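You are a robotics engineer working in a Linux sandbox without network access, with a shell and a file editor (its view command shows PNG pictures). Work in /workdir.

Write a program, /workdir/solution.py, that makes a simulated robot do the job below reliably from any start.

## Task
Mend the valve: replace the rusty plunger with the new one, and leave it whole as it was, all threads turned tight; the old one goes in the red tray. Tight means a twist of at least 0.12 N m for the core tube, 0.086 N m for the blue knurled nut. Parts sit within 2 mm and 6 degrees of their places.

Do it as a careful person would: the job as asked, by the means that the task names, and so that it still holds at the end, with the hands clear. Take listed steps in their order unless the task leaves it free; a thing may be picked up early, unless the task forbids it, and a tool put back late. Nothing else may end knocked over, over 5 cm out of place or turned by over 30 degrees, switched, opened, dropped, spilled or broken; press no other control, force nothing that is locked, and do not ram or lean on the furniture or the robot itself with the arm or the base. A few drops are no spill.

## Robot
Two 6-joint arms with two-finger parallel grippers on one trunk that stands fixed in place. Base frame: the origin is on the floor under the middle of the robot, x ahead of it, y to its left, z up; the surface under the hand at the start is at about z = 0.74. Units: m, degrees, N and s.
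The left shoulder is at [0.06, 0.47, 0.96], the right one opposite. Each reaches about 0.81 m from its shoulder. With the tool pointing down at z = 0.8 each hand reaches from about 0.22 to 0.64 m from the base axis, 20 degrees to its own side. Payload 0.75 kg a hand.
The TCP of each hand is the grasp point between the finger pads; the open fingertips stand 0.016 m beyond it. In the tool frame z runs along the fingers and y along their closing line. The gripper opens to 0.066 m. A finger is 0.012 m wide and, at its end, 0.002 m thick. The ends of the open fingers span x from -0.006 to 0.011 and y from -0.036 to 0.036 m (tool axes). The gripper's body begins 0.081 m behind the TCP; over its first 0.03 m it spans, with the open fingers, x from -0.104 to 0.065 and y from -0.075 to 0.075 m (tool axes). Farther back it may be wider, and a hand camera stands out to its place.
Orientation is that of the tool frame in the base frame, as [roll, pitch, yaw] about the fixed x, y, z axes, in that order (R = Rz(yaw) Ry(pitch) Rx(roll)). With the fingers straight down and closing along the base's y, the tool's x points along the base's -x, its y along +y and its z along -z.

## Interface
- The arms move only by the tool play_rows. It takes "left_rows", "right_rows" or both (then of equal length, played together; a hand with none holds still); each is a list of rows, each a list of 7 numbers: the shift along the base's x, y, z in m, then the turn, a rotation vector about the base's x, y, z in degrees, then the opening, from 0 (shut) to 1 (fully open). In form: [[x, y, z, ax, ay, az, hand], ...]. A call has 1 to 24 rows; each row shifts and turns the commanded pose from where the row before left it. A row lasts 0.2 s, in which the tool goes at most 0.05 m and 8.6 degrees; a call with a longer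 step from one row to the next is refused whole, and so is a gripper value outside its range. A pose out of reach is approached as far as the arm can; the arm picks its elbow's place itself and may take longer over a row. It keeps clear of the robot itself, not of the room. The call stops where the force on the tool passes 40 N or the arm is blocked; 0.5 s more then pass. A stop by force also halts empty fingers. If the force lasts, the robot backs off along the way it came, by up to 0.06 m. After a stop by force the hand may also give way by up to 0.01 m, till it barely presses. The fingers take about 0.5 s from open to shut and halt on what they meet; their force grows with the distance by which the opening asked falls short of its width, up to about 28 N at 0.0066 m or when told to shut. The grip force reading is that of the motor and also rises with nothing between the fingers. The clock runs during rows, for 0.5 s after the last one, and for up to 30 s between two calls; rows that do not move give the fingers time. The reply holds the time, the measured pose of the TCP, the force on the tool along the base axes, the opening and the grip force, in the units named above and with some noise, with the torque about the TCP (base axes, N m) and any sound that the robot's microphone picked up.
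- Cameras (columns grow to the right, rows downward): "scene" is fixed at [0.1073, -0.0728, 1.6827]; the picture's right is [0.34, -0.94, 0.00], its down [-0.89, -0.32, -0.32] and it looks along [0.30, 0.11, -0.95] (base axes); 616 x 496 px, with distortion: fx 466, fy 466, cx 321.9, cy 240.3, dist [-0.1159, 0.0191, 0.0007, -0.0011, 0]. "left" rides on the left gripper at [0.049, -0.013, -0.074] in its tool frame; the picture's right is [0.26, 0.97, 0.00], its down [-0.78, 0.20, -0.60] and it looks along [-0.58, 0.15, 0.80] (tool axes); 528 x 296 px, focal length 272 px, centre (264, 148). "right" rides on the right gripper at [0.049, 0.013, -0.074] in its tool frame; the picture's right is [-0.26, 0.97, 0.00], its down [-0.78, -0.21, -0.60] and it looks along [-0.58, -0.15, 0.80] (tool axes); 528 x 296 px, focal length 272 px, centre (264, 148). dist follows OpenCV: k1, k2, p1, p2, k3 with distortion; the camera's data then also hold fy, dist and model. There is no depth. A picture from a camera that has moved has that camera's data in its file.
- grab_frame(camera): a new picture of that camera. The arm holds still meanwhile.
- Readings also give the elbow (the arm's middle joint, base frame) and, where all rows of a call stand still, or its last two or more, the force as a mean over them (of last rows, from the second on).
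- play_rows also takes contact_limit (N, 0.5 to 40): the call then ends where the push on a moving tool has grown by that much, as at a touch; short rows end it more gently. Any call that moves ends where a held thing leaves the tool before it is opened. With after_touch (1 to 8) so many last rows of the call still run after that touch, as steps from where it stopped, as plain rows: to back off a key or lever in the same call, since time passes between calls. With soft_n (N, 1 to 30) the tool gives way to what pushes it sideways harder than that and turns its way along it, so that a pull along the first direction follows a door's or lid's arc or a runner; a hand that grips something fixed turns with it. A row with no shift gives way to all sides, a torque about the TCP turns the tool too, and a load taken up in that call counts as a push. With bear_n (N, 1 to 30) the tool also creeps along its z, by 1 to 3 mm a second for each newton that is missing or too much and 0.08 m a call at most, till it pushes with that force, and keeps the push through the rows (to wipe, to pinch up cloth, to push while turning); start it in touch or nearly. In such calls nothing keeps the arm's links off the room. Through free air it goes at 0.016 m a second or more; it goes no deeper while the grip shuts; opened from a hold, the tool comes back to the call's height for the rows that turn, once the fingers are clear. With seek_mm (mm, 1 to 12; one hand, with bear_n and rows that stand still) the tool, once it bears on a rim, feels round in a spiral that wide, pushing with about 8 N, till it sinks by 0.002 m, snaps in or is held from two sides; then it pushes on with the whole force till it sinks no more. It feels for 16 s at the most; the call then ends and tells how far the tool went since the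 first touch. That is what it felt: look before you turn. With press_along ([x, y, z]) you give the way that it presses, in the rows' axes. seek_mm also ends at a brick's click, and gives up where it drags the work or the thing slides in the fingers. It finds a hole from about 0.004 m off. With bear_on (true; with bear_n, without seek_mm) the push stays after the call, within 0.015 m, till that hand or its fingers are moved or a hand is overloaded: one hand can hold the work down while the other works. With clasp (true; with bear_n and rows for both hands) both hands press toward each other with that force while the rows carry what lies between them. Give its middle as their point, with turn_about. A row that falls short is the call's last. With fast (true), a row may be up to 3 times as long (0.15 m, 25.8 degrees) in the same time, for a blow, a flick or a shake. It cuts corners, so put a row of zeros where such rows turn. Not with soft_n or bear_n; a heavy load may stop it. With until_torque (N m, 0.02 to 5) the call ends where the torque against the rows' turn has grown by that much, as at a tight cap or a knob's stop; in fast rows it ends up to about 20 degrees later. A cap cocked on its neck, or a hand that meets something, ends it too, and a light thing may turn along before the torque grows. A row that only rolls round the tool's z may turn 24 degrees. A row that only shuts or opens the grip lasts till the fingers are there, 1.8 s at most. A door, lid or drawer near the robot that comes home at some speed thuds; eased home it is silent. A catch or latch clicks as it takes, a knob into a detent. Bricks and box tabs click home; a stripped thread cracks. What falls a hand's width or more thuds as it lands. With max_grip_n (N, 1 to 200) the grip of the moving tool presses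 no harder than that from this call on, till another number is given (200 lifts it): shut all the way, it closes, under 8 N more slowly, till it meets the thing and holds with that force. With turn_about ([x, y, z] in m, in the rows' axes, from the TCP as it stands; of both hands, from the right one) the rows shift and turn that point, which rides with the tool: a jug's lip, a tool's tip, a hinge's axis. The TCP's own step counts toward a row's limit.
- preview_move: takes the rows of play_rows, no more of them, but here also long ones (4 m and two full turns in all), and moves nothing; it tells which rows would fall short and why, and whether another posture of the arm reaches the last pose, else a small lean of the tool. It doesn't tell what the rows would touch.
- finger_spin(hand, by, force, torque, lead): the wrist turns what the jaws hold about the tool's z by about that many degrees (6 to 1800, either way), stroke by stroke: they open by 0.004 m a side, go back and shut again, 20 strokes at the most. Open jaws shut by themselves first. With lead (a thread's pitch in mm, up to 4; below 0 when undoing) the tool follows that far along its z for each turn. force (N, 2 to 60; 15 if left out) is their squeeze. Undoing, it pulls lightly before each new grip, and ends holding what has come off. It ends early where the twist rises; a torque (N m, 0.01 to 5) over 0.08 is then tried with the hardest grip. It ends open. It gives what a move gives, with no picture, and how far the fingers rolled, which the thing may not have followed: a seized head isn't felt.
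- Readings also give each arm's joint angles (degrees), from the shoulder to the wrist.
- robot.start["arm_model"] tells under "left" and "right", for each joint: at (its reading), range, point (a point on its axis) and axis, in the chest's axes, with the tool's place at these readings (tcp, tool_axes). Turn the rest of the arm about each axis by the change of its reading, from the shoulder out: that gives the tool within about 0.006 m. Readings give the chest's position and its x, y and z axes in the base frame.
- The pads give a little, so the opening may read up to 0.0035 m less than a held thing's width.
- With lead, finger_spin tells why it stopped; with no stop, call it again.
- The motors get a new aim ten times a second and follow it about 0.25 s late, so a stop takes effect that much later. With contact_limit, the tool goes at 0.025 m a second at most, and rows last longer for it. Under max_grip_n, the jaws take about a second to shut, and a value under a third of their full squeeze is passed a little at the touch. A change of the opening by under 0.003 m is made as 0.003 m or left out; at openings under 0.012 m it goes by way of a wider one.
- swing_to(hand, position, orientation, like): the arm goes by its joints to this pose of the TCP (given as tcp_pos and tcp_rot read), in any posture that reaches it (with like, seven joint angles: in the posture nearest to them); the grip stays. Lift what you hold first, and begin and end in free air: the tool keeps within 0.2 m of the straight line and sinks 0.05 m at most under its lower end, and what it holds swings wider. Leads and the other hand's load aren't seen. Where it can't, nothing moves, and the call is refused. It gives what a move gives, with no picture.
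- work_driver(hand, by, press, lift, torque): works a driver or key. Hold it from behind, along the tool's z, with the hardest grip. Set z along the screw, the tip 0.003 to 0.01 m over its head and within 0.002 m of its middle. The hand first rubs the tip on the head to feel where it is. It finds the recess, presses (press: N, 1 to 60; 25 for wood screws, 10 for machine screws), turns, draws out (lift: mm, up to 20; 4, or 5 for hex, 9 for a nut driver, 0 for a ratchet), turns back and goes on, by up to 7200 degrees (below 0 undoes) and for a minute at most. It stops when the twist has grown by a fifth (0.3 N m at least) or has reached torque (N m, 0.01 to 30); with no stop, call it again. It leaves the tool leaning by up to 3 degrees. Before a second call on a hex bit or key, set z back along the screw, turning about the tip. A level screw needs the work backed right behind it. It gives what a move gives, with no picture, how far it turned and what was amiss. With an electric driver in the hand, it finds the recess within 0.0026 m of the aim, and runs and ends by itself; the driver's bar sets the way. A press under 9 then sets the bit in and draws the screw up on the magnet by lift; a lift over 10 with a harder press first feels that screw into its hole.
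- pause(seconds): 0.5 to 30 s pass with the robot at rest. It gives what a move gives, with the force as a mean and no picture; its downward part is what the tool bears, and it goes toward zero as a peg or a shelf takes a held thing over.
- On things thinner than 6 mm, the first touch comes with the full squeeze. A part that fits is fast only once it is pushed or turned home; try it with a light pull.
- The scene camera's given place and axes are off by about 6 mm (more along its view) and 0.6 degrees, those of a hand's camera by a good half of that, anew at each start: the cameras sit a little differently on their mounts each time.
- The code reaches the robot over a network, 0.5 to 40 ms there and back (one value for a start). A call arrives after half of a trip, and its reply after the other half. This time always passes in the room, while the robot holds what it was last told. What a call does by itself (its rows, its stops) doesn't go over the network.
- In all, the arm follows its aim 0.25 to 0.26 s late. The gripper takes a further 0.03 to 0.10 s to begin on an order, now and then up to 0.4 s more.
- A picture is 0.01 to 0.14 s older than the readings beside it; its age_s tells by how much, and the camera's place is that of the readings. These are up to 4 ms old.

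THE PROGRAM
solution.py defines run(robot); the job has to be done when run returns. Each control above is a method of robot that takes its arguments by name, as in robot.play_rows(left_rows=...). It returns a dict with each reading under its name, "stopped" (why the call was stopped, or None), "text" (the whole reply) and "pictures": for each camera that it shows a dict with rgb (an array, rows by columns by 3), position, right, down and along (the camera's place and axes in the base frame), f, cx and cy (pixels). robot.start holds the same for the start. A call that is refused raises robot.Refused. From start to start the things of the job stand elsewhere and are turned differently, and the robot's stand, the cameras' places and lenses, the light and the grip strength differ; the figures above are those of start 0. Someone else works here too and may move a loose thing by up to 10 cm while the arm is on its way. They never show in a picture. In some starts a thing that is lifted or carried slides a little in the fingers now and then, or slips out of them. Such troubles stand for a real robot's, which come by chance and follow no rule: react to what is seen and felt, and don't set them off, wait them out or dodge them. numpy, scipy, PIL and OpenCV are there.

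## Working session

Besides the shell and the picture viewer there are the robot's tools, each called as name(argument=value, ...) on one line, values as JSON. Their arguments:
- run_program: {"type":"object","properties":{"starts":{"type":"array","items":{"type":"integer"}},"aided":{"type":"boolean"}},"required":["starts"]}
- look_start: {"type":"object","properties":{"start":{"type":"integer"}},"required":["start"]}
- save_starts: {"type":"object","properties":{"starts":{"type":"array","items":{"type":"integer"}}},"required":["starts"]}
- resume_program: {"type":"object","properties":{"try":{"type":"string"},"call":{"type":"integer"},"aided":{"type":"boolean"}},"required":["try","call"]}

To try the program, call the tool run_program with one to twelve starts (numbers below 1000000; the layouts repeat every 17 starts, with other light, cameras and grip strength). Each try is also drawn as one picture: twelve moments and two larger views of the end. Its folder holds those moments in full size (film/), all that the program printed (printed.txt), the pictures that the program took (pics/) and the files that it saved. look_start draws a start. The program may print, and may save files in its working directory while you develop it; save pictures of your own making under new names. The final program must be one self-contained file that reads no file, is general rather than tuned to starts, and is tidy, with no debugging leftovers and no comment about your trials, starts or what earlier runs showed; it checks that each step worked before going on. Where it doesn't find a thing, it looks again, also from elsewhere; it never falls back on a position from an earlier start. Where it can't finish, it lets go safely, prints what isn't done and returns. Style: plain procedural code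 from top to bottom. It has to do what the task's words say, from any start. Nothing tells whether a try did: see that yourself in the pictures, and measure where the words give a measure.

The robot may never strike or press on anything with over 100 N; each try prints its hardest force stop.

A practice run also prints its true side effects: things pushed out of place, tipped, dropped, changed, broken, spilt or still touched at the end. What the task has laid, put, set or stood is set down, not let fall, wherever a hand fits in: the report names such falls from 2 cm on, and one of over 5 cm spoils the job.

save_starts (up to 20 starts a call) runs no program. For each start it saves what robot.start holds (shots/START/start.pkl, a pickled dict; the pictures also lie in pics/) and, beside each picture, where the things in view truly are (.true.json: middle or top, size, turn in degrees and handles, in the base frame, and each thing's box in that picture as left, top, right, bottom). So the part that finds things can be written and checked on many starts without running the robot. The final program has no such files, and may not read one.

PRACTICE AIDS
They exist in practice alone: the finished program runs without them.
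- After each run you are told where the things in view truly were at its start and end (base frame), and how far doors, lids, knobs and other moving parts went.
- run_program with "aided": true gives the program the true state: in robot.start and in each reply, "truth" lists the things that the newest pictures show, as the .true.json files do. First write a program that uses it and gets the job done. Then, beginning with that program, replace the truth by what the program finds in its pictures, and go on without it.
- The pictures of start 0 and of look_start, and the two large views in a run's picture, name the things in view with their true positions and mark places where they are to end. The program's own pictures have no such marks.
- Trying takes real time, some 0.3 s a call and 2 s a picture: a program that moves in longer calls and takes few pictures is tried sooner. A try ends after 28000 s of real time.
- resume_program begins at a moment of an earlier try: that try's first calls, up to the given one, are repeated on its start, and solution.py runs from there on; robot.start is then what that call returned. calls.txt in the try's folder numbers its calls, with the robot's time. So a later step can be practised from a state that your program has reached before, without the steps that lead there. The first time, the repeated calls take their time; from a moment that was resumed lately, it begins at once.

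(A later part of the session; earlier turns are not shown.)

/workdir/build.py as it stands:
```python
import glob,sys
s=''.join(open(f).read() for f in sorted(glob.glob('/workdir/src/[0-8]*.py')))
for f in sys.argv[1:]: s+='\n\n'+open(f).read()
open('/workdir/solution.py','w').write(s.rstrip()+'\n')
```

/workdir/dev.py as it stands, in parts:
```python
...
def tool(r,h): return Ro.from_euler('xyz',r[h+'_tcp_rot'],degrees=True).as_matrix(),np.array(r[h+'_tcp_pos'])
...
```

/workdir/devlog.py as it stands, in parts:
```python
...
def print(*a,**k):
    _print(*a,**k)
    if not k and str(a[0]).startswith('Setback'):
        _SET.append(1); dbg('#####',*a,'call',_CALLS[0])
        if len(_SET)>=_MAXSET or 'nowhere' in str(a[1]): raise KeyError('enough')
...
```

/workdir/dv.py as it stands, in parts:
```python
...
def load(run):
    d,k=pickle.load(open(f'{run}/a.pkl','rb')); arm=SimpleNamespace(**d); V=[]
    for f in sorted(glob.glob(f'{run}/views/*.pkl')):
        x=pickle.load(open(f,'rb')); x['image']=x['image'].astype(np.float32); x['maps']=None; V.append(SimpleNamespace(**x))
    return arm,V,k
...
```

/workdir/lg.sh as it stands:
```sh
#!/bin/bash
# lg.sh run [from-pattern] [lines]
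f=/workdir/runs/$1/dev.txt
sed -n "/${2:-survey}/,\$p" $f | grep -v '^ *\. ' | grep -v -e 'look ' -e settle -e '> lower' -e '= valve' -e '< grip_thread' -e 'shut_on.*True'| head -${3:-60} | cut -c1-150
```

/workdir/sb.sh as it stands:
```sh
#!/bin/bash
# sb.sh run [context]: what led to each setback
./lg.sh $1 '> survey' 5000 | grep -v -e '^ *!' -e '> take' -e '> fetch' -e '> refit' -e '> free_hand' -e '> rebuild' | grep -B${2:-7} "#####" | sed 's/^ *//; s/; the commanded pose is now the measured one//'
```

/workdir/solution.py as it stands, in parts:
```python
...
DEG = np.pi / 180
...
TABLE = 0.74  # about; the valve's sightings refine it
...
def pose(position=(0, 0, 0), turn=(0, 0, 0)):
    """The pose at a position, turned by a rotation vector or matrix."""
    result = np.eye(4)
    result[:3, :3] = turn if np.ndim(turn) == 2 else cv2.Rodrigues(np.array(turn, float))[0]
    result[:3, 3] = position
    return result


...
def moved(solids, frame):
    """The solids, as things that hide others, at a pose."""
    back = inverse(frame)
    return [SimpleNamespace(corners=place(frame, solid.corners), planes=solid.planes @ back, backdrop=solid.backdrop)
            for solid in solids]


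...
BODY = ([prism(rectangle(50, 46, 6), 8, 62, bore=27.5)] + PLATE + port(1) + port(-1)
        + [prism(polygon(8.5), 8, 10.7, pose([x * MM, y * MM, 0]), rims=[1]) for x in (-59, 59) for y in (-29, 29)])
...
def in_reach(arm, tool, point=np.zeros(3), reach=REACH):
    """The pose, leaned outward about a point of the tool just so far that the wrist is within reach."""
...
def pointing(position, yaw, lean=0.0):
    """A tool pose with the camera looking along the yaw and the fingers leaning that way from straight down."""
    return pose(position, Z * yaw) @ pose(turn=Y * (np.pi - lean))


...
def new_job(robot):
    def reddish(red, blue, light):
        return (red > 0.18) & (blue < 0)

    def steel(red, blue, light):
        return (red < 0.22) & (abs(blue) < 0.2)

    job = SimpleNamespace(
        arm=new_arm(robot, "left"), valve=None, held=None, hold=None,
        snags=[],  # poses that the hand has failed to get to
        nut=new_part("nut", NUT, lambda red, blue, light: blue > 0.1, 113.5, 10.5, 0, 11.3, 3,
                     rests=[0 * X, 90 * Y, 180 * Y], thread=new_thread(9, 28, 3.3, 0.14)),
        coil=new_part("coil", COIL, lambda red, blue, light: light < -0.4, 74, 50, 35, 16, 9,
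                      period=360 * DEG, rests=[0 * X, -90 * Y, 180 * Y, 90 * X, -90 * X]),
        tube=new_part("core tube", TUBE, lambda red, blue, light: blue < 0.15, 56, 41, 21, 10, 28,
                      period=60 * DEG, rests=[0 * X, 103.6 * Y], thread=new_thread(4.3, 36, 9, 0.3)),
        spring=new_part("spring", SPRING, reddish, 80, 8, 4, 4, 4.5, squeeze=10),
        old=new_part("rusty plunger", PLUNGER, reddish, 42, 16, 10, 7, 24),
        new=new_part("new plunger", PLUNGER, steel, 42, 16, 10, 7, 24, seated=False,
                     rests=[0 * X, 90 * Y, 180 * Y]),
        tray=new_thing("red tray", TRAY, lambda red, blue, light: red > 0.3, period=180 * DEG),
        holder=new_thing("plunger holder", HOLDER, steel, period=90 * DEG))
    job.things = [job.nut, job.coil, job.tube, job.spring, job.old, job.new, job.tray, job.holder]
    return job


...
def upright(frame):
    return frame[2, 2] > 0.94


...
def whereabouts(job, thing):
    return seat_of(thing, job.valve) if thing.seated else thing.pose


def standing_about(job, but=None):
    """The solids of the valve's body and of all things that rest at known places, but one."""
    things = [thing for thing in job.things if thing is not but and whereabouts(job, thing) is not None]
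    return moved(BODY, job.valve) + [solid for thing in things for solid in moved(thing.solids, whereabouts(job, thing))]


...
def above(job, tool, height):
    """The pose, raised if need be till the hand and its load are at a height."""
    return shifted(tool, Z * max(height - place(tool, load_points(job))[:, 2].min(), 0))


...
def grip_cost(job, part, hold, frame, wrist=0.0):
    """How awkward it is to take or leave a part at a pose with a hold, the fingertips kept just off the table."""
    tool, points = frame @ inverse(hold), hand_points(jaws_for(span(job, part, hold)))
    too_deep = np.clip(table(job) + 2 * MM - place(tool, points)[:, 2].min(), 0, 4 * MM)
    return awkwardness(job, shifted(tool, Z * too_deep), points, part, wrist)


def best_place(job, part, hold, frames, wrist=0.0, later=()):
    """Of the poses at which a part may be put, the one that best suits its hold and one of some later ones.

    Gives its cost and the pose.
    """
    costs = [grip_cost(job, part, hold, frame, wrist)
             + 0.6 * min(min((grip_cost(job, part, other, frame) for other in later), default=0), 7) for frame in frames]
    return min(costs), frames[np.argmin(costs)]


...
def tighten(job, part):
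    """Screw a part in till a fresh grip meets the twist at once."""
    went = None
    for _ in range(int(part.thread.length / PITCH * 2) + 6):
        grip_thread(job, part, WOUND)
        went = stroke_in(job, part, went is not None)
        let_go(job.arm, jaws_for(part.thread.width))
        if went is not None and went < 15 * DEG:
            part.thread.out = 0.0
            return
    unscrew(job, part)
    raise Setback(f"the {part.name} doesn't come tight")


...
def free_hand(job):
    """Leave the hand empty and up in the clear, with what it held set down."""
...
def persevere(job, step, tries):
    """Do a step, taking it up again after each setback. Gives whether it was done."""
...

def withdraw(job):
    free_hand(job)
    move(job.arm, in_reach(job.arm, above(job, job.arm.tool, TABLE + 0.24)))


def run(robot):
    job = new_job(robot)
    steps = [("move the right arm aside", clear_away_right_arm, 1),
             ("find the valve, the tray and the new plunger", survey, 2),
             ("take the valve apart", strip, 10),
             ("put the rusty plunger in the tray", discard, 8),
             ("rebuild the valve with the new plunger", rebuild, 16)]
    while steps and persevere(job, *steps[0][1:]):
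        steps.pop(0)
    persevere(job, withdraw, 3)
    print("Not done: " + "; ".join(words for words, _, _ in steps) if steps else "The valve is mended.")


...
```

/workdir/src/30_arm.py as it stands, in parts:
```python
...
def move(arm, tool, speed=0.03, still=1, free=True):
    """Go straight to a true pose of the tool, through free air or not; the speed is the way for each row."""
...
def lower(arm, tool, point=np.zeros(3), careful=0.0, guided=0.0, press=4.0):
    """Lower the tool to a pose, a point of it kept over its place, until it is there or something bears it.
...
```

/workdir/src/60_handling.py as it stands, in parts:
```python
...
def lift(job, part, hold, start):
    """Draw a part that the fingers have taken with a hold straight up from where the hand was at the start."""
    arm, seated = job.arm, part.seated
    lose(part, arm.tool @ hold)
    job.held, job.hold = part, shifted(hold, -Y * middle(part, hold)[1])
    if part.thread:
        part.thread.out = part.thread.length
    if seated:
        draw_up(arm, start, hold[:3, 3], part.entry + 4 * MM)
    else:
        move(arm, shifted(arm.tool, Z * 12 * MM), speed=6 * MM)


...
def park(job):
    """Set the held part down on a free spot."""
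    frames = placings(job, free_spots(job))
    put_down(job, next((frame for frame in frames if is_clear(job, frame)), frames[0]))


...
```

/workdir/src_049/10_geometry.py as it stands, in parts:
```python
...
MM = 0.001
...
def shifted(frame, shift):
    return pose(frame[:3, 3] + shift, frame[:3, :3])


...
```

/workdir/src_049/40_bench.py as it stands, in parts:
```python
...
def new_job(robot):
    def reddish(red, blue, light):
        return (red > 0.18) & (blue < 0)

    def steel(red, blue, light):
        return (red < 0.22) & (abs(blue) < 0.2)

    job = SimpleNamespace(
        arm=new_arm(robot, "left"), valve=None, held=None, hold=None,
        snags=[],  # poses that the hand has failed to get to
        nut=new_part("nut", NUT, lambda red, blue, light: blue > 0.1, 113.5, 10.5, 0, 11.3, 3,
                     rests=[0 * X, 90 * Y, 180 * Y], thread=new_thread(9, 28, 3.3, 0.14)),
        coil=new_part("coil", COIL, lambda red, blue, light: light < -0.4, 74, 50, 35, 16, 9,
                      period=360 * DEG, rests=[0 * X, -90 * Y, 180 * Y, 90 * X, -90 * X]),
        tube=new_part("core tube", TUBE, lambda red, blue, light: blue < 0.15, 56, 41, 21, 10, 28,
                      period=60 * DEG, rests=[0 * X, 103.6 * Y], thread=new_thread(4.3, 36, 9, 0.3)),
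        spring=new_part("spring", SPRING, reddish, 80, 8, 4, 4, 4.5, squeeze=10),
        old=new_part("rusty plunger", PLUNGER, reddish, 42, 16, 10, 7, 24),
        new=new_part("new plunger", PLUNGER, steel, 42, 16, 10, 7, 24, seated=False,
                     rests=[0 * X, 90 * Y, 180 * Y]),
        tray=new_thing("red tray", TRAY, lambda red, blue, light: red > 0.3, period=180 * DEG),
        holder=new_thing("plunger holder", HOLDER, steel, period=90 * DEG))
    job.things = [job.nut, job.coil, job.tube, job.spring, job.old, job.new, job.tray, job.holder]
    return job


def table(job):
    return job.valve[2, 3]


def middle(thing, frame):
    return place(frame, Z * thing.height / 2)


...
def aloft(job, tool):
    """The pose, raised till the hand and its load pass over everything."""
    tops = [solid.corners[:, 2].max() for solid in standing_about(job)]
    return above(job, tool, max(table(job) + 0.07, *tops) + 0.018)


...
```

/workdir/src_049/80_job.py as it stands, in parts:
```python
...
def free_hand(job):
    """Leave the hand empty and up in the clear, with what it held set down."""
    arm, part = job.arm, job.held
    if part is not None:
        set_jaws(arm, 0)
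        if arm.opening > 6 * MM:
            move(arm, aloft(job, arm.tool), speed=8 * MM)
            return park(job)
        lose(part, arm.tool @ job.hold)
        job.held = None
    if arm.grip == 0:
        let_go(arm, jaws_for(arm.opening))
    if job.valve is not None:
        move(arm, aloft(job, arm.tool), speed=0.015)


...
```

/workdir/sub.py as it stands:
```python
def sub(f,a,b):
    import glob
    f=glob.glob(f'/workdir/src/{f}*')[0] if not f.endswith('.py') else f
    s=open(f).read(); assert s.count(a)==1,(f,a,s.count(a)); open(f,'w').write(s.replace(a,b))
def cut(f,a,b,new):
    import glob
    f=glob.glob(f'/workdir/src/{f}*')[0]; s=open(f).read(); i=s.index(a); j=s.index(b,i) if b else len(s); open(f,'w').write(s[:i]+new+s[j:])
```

View /workdir/v/a.png

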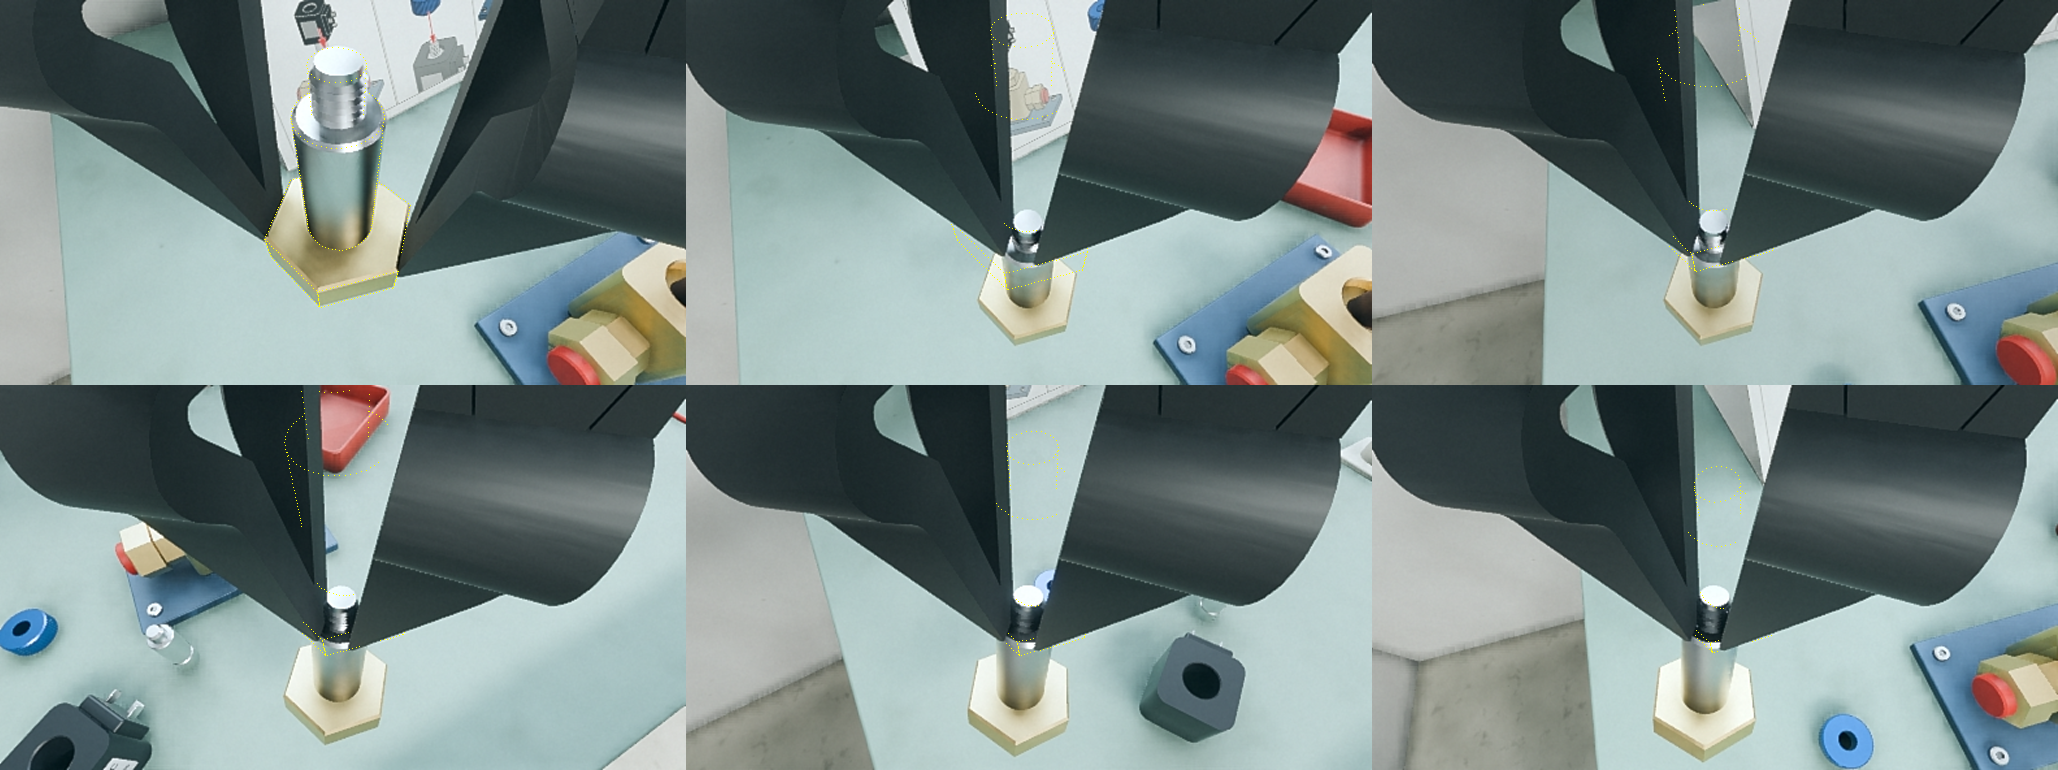

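```bash
cd /workdir && python - <<'E'
from sub import *
sub('80','''        if arm.opening > 6 * MM:
            move(arm, aloft(job, arm.tool), speed=8 * MM)
            return park(job)
''','''        if abs(arm.opening - job.width) < 4 * MM:
            move(arm, aloft(job, arm.tool), speed=8 * MM)
            return park(job)
        if arm.opening > 6 * MM:  # it has slid, and hangs by another of its pieces
            lower(arm, shifted(arm.tool, Z * (table(job) + 0.025 - arm.tool[2, 3])))
''')
sub('60','''    job.held, job.hold = part, shifted(hold, -Y * middle(part, hold)[1])
''','''    job.held, job.hold, job.width = part, shifted(hold, -Y * middle(part, hold)[1]), arm.opening
''')
sub('40','held=None, hold=None,','held=None, hold=None, width=0.0,')
E
cat t57.py | head -40; ./sb.sh 051_start109 9 | head -50; cat runs/051_start102/printed.txt;  ./sb.sh 051_start102 12 | tail -50
```

```text
from dv import *
def mapimg(job,marks=(),S=5):
    im=np.where(job.bare[...,None],np.array([200,220,200]),np.array([90,90,90])).astype(np.uint8)
    im=cv2.resize(im,None,fx=S,fy=S,interpolation=cv2.INTER_NEAREST)
    P=lambda p:((np.atleast_2d(p)[:,:2]-job.cells[0,0,:2])/CELL*S+S/2)[:,::-1].astype(np.int32)
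    for s in standing_about(job)+[PLATFORM]: cv2.polylines(im,[cv2.convexHull(P(s.corners))],True,(0,0,200),1)
    cv2.circle(im,tuple(P(job.arm.points[1])[0].tolist()),6,(0,0,0),-1)
    for p,c in marks:
        for q in P(p): cv2.circle(im,tuple(q.tolist()),3,c,-1)
    return np.ascontiguousarray(im[::-1,::-1])
def why(job,part,hold,frame):
    tool,pts=frame@inverse(hold),hand_points(jaws_for(span(job,part,hold))); tool=shifted(tool,Z*np.clip(table(job)+2*MM-place(tool,pts)[:,2].min(),0,4*MM))
    j,miss=posture(job.arm,tool); c=np.array([crowding(job,tool,p[None],part) for p in pts]); p=place(tool,pts[c.argmax()])
    return '%.1f [q %s miss %.0f str %.0f crowd %.2f at %s h%.0f cl%.0f]'%(grip_cost(job,part,hold,frame),(j/DEG).round(),miss*1e3,stretch(job.arm,tool)*1e3,c.max(),(pts[c.argmax()]*1e3).round(),(p[2]-table(job))*1e3,at_cells(job,job.into_clutter,p)*1e3)
if __name__=='__main__':
  for k in (77,84,91,98):
    job,v=getview('046_start58',k); part=job.spring; frame=part.pose; spots=free_spots(job)
    print(k,frame[:3,3]*1e3,frame[:3,2]); 
    for f in either_way(part,frame):
      for lean in (50,55,-35,-40):
        for side in sides(job,part,f):
            hold=holding(part,lean*DEG)@side
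            if (f@inverse(hold))[2,2]<0: print('   ',lean,why(job,part,hold,f))
    if k==77:
      print(np.degrees(job.arm.limits).T)
      for s in spots:
        for lean in (50,55,-35,-40):
            hold=holding(part,lean*DEG); c,fr=best_place(job,part,hold,resting(job,part,s,0*X)); print('  put',s[:2]*1e3,lean,why(job,part,hold,fr))
      Image.fromarray(mapimg(job,[(np.array(spots),(255,0,0))])).save('v/a.png')
= best_hold coil 0 -> (0.2222, <[ 3.6  0.  25. ] z[   0    0 -100] y180>)
> grasp coil <[ 3.6  0.  25. ] z[   0    0 -100] y180> call 193
< lower -0.001837
< grasp <[ 4.  -0.9 24. ] z[  -1    0 -100] y180>
> draw_up <[369.1  51.  836.5] z[  -1   -1 -100] y90> 0.054 call 210
> park  call 231
= hold coil True <[ 4.3 -0.4 23.1] z[  -1    0 -100] y180> chg [ 0.3 -0.4 -0.9 -0.3 -0.2  0. ]
= is_clear <[473.5 139.3 738.5] z[  0   0 100] y-45> -> True
> put_down <[473.5 139.3 738.5] z[  0   0 100] y-45> call 235
##### Setback: induced drop of coil in park/put_down call 240
--
= match fit 0.59 m0.00 n40 <[368.2  54.  818.5] z[  0   0 100] y90>
= match fit 0.66 m0.00 n39 <[368.8  54.1 817.3] z[  0   0 100] y89>
< in_valve True
= best_hold spring 0 -> (0.05657, <[ 3.6  0.  20.5] z[   0    0 -100] y45>)
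> grasp spring <[ 3.6  0.  20.5] z[   0    0 -100] y45> call 380
< lower -0.001093
< grasp <[ 4.  -0.5 18.6] z[  -1    0 -100] y45>
> draw_up <[371.2  51.6 837.5] z[   0   -1 -100] y134> 0.012 call 397
> park  call 402
##### Setback: induced drop of spring in park/is_clear call 406
--
< lower -0.0001563
> in_valve new plunger 0.4 call 605
= match fit 0.64 m0.00 n43 <[368.4  54.6 780.9] z[  1   0 100] y-30>
< in_valve True
> shift spring call 610
= best_hold spring -> (49.11, <[12.4  0.  17.6] z[-87   0 -50] y180>)
= best_hold spring -> (46.76, <[11.2  0.  18.9] z[-77   0 -64] y180>)
= best_hold spring -> (38.2, <[13.9  0.  14.3] z[-98   0 -17] y180>)
= best_hold spring -> (32.6, <[ 3.9  8.  12.3] z[   0 -100    0] y0>)
##### Setback: the hand can't get at the spring call 610
--
= convincing fit 0.67 m0.41 n119 <[ 210.7 -111.4  744.3] z[ 91 -41   0] y163> 0.39 -> True
< examine True
< recognise True
< hunt True
> shift spring call 636
= best_hold spring -> (64.32, <[12.4  0.  17.6] z[-87   0 -50] y180>)
= best_hold spring -> (46.76, <[11.2  0.  18.9] z[-77   0 -64] y180>)
= best_hold spring -> (38.21, <[13.9  0.  14.3] z[-98   0 -17] y180>)
= best_hold spring -> (32.61, <[ 3.9  8.  12.3] z[   0 -100    0] y0>)
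##### Setback: the hand can't get at the spring call 636
--
= convincing fit 0.63 m0.39 n119 <[ 225.4 -118.1  744.7] z[-91  42   0] y149> 0.39 -> True
< examine True
< recognise True
< hunt True
> shift spring call 663
= best_hold spring -> (46.77, <[11.2  0.  18.9] z[-77   0 -64] y180>)
Setback: induced drop of rusty plunger in put_down/lower
Setback: induced drop of new plunger in refit/insert
Setback: the hand can't get at the new plunger
Setback: the new plunger is nowhere to be seen
> grasp rusty plunger <[ 8.5  0.  40. ] z[-17   0 -98] y45> call 381
< lower -0.0009566
< grasp <[ 8.2 -0.4 38.9] z[-17   0 -98] y45>
> draw_up <[422.7  90.9 822.1] z[ 12 -12 -99] y134> 0.02 call 396
= hold rusty plunger True <[ 7.1 -0.4 39. ] z[-17   0 -99] y45> chg [-1.1 -0.4  0.1 -0.1 -0.3  0. ]
= convincing fit 0.51 m0.48 n155 <[521.1  75.6 739. ] z[  0   0 100] y7> 0.26 -> True
> put_down <[521.1  75.6 744. ] z[  0   0 100] y90> call 407
##### Setback: induced drop of rusty plunger in put_down/lower call 412
--
= convincing fit 0.61 m0.31 n112 <[500.9 218.4 739.9] z[  0   0 100] y45> 0.26 -> True
> examine new plunger call 541
= leads new plunger -> fit 0.68 m0.36 n222 <[500.9 219.1 740.4] z[  0   0 100] y3> | fit 0.13 m0.09 n18 <[308.5 372.2 746.9] z[-99  11   0] 
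= convincing fit 0.68 m0.36 n222 <[500.9 219.1 740.4] z[  0   0 100] y3> 0.39 -> True
< examine True
= best_hold new plunger 0 -> (0.02147, <[ 3.6  0.  40. ] z[   0    0 -100] y150>)
> grasp new plunger <[ 3.6  0.  40. ] z[   0    0 -100] y150> call 554
= convincing fit 0.60 m0.32 n89 <[500.8 218.7 740.3] z[  0   0 100] y0> 0.26 -> True
= convincing fit 0.61 m0.33 n102 <[501.1 218.6 740.3] z[  0   0 100] y3> 0.26 -> True
< lower 0.0004569
< grasp <[ 4.   0.5 39.1] z[  -1    0 -100] y150>
> insert  call 576
##### Setback: induced drop of new plunger in refit/insert call 580
--
> recognise new plunger call 718
= leads new plunger -> fit 0.49 m0.25 n71 <[634.5 102.1 746.5] z[15 99  0] y-101> | fit 0.47 m0.23 n54 <[ 530.4 -303.3  746.8] z[-98  20   0] 
> examine new plunger call 718
= leads new plunger -> fit 0.40 m0.14 n208 <[652.2 165.4 747.1] z[-19 -98   0] y-99> | fit 0.25 m0.06 n211 <[639.5 106.9 784.5] z[   0    0 
= convincing fit 0.40 m0.14 n208 <[652.2 165.4 747.1] z[-19 -98   0] y-99> 0.39 -> True
< examine True
< recognise True
< hunt True
> shift new plunger call 730
= best_hold new plunger -> (311.7, <[-18.9   0.   31.4] z[ 77   0 -64] y0>)
= best_hold new plunger -> (290.4, <[-25.9   0.    7.3] z[98  0 17] y180>)
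= best_hold new plunger -> (159.7, <[ 3.3 22.3 12.7] z[   0 -100    0] y0>)
##### Setback: the hand can't get at the new plunger call 730
--
< recognise False
> recognise new plunger call 810
= leads new plunger -> fit 0.48 m0.27 n47 <[ 526.8 -300.9  746.7] z[-99  13   0] y-16> | fit 0.43 m0.21 n92 <[638.7 131.5 746.6] z[  -9 -100  
> examine new plunger call 810
= leads new plunger -> 
< examine False
> examine new plunger call 810
= leads new plunger -> fit 0.32 m0.12 n214 <[643.3  80.  747.2] z[ -4 100   0] y93> | fit 0.35 m0.07 n234 <[646.2 135.8 739.9] z[  0   0 100
= convincing fit 0.32 m0.12 n214 <[643.3  80.  747.2] z[ -4 100   0] y93> 0.39 -> False
< examine False
< recognise False
< hunt False
##### Setback: the new plunger is nowhere to be seen call 822
```

```bash
cd /workdir && cat runs/051_start95/printed.txt; python - <<'E'
import pickle
t=pickle.load(open('runs/051_start95/truth.pkl','rb'))
for n in t: 
    if 'plunger' in n or 'tray' in n: print(n,t[n])
E
ls runs/051_start95/film | tail -4
```

```text
Setback: the core tube is not where it was
The valve is mended.
new plunger {'name': 'new plunger', 'centre': [0.425, 0.155, 0.805], 'size': [0.014, 0.014, 0.046], 'yaw': 103.0, 'tilt': 0, 'foot_top_z': [0.782, 0.828]}
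reject tray {'name': 'reject tray', 'top': [0.504, 0.019, 0.744], 'size': [0.094, 0.07], 'yaw': -129.0}
plunger holder {'name': 'plunger holder', 'centre': [0.395, -0.035, 0.75], 'size': [0.048, 0.048, 0.02], 'yaw': -90.0, 'tilt': 0, 'foot_top_z': [0.74, 0.76]}
red tray {'name': 'red tray', 'centre': [0.504, 0.019, 0.752], 'size': [0.1, 0.076, 0.024], 'yaw': -129.0, 'tilt': 0, 'foot_top_z': [0.74, 0.764]}
plunger spring {'name': 'plunger spring', 'centre': [0.425, 0.155, 0.828], 'size': [0.013, 0.013, 0.017], 'yaw': -90.0, 'tilt': 0, 'foot_top_z': [0.82, 0.837]}
rusty plunger {'name': 'rusty plunger', 'centre': [0.505, 0.019, 0.767], 'size': [0.014, 0.014, 0.046], 'yaw': -89.0, 'tilt': 0, 'foot_top_z': [0.744, 0.789]}
08_878s.png
09_1026s.png
10_1269s.png
11_1420s.png
```

View /workdir/runs/051_start95/film.png

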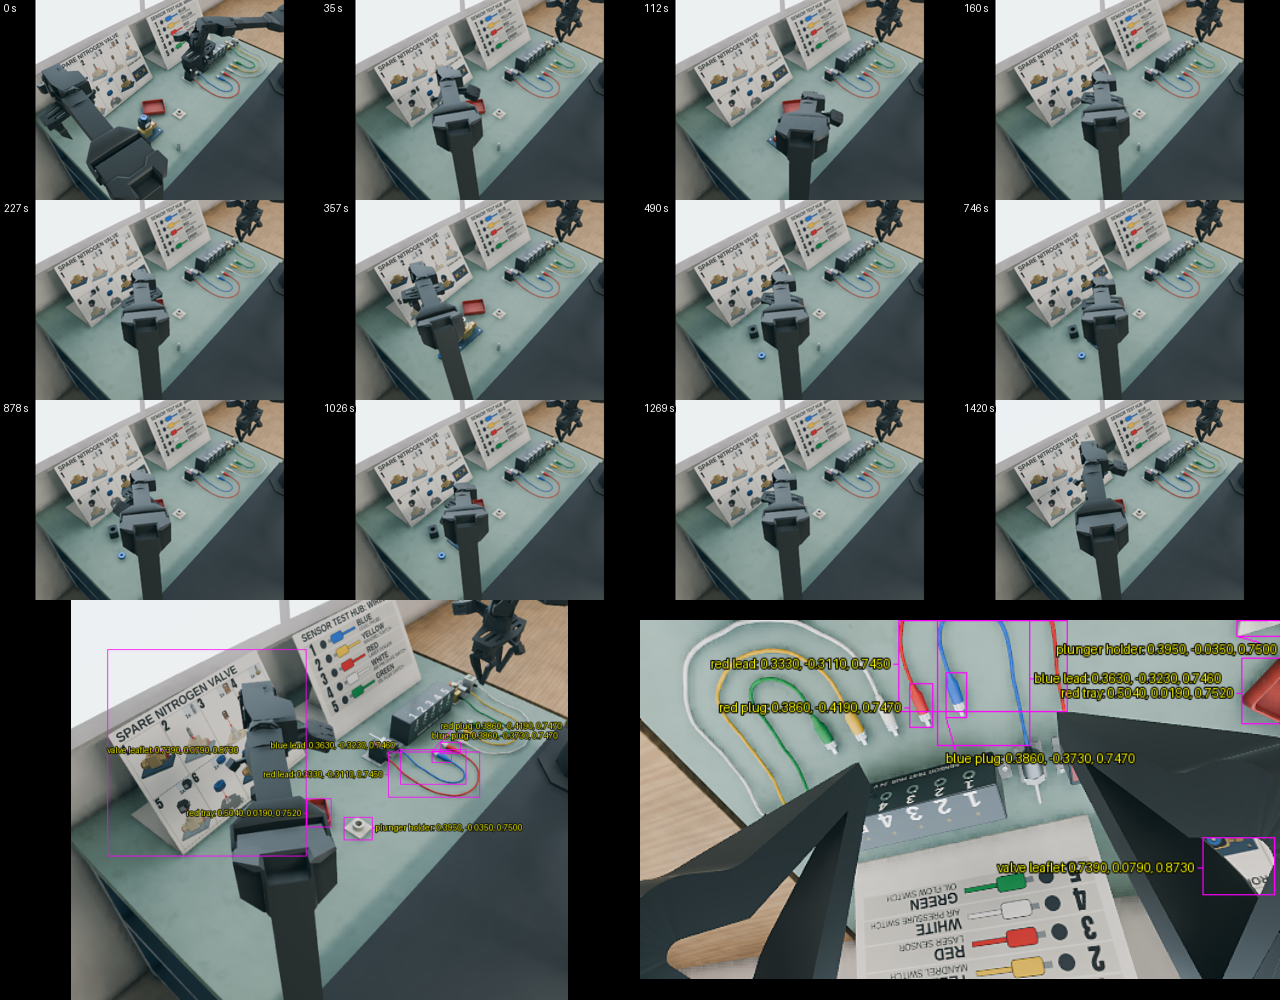

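```bash
cd /workdir && awk 'length>120{print FILENAME":"FNR": "$0}' src/*.py; python - <<'E'
import ast,glob,re
s=''.join(open(f).read() for f in sorted(glob.glob('/workdir/src/[0-8]*.py')))
t=ast.parse(s)
for n in t.body:
    names=[n.name] if isinstance(n,(ast.FunctionDef,ast.ClassDef)) else [x.id for tt in getattr(n,'targets',[]) for x in ast.walk(tt) if isinstance(x,ast.Name)]
    for nm in names:
        if len(re.findall(r'\b'+nm+r'\b',s))<2: print('unused',nm)
    if isinstance(n,ast.FunctionDef):
        loads={x.id for x in ast.walk(n) if isinstance(x,ast.Name) and isinstance(x.ctx,ast.Load)}
        for x in ast.walk(n):
            if isinstance(x,ast.Name) and isinstance(x.ctx,ast.Store) and x.id not in loads and x.id!='_': print('unused local',n.name,x.id)
        for a in n.args.args:
            if a.arg not in loads: print('unused arg',n.name,a.arg)
E
```

```text
src/30_arm.py:159:     """The change of the wrist's joints alone, which hardly stick, that sets the heading and a point of the tool right."""
src/40_bench.py:92:     return moved(BODY, job.valve) + [solid for thing in things for solid in moved(thing.solids, whereabouts(job, thing))]
src/50_finding.py:67:     """Where patches of a thing's colour and about its size lie, also ones that run into the clutter beyond the table."""
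src/60_handling.py:52:     spins = [pose(turn=Z * spin * DEG) for spin in range(0, 360, 15 if upright(frame) and part is not job.coil else 180)]
src/60_handling.py:78:              + 0.6 * min(min((grip_cost(job, part, other, frame) for other in later), default=0), 7) for frame in frames]
src/60_handling.py:217:     """Carry the held part to where the camera sees a pose that it is to have, and look how it is held. Gives the view."""
src/70_threads.py:73:     """Screw in for one stroke, by small steps near the seat. Gives how far it went till the twist was reached, or None."""
```

```bash
cd /workdir && python - <<'E'
from sub import *
sub('30','"""The change of the wrist\'s joints alone, which hardly stick, that sets the heading and a point of the tool right."""','"""The change of the wrist\'s joints, which hardly stick, that sets the tool\'s heading and a point of it right."""')
sub('40','''    things = [thing for thing in job.things if thing is not but and whereabouts(job, thing) is not None]
    return moved(BODY, job.valve) + [solid for thing in things for solid in moved(thing.solids, whereabouts(job, thing))]
''','''    solids = moved(BODY, job.valve)
    for thing in job.things:
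        if thing is not but and whereabouts(job, thing) is not None:
            solids += moved(thing.solids, whereabouts(job, thing))
    return solids
''')
sub('50','"""Where patches of a thing\'s colour and about its size lie, also ones that run into the clutter beyond the table."""','"""Where patches of a thing\'s colour and about its size lie, also ones that run into the clutter round about."""')
sub('60','''    spins = [pose(turn=Z * spin * DEG) for spin in range(0, 360, 15 if upright(frame) and part is not job.coil else 180)]
''','''    step = 15 if upright(frame) and part is not job.coil else 180
    spins = [pose(turn=Z * spin * DEG) for spin in range(0, 360, step)]
''')
sub('60','''    costs = [grip_cost(job, part, hold, frame, wrist)
             + 0.6 * min(min((grip_cost(job, part, other, frame) for other in later), default=0), 7) for frame in frames]
    return''','''    def cost_of_retaking(frame):
        return min(min((grip_cost(job, part, other, frame) for other in later), default=0), 7)

    costs = [grip_cost(job, part, hold, frame, wrist) + 0.6 * cost_of_retaking(frame) for frame in frames]
    return''')
sub('60','"""Carry the held part to where the camera sees a pose that it is to have, and look how it is held. Gives the view."""','"""Carry the held part to where the camera sees a pose meant for it, and look how it is held. Gives the view."""')
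sub('70','"""Screw in for one stroke, by small steps near the seat. Gives how far it went till the twist was reached, or None."""','"""Screw in for one stroke, by small steps near the seat. Gives the turn after which it met its twist, or None."""')
sub('70','"""Screw a part in till a fresh grip meets the twist at once."""','"""Screw a part in till a fresh grip meets the twist as soon as the pads have settled on it."""')
sub('80','''        if abs(arm.opening - job.width) < 4 * MM:
''','''        job.mishaps += 1
        if abs(arm.opening - job.width) < 4 * MM and job.mishaps < 4:
''')
sub('80','# it has slid, and hangs by another of its pieces','# it hangs in some unknown way, so it is set down by touch')
sub('60','''    job.held, job.hold, job.width = part, shifted(hold, -Y * middle(part, hold)[1]), arm.opening
''','''    job.held, job.hold = part, shifted(hold, -Y * middle(part, hold)[1])
    job.width, job.mishaps = arm.opening, 0
''')
sub('40','''valve=None, held=None, hold=None, width=0.0,
''','''valve=None,
        held=None, hold=None,  # the part in the fingers, and its pose in the tool's frame
        width=0.0, mishaps=0,  # the opening with which it was lifted, and the setbacks since
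''')
sub('80','''def withdraw(job):
    free_hand(job)
    move(job.arm, in_reach(job.arm, above(job, job.arm.tool, TABLE + 0.24)))
''','''def withdraw(job):
    free_hand(job)
    move(job.arm, in_reach(job.arm, above(job, job.arm.tool, TABLE + 0.24)))
    move(job.arm, pointing([0.3, 0.42, TABLE + 0.32], 0))
''')
sub('80','persevere(job, withdraw, 3)','persevere(job, withdraw, 5)')
E
python build.py devlog.py && python -c "import ast;ast.parse(open('solution.py').read())"
```

```text
(no output)
```

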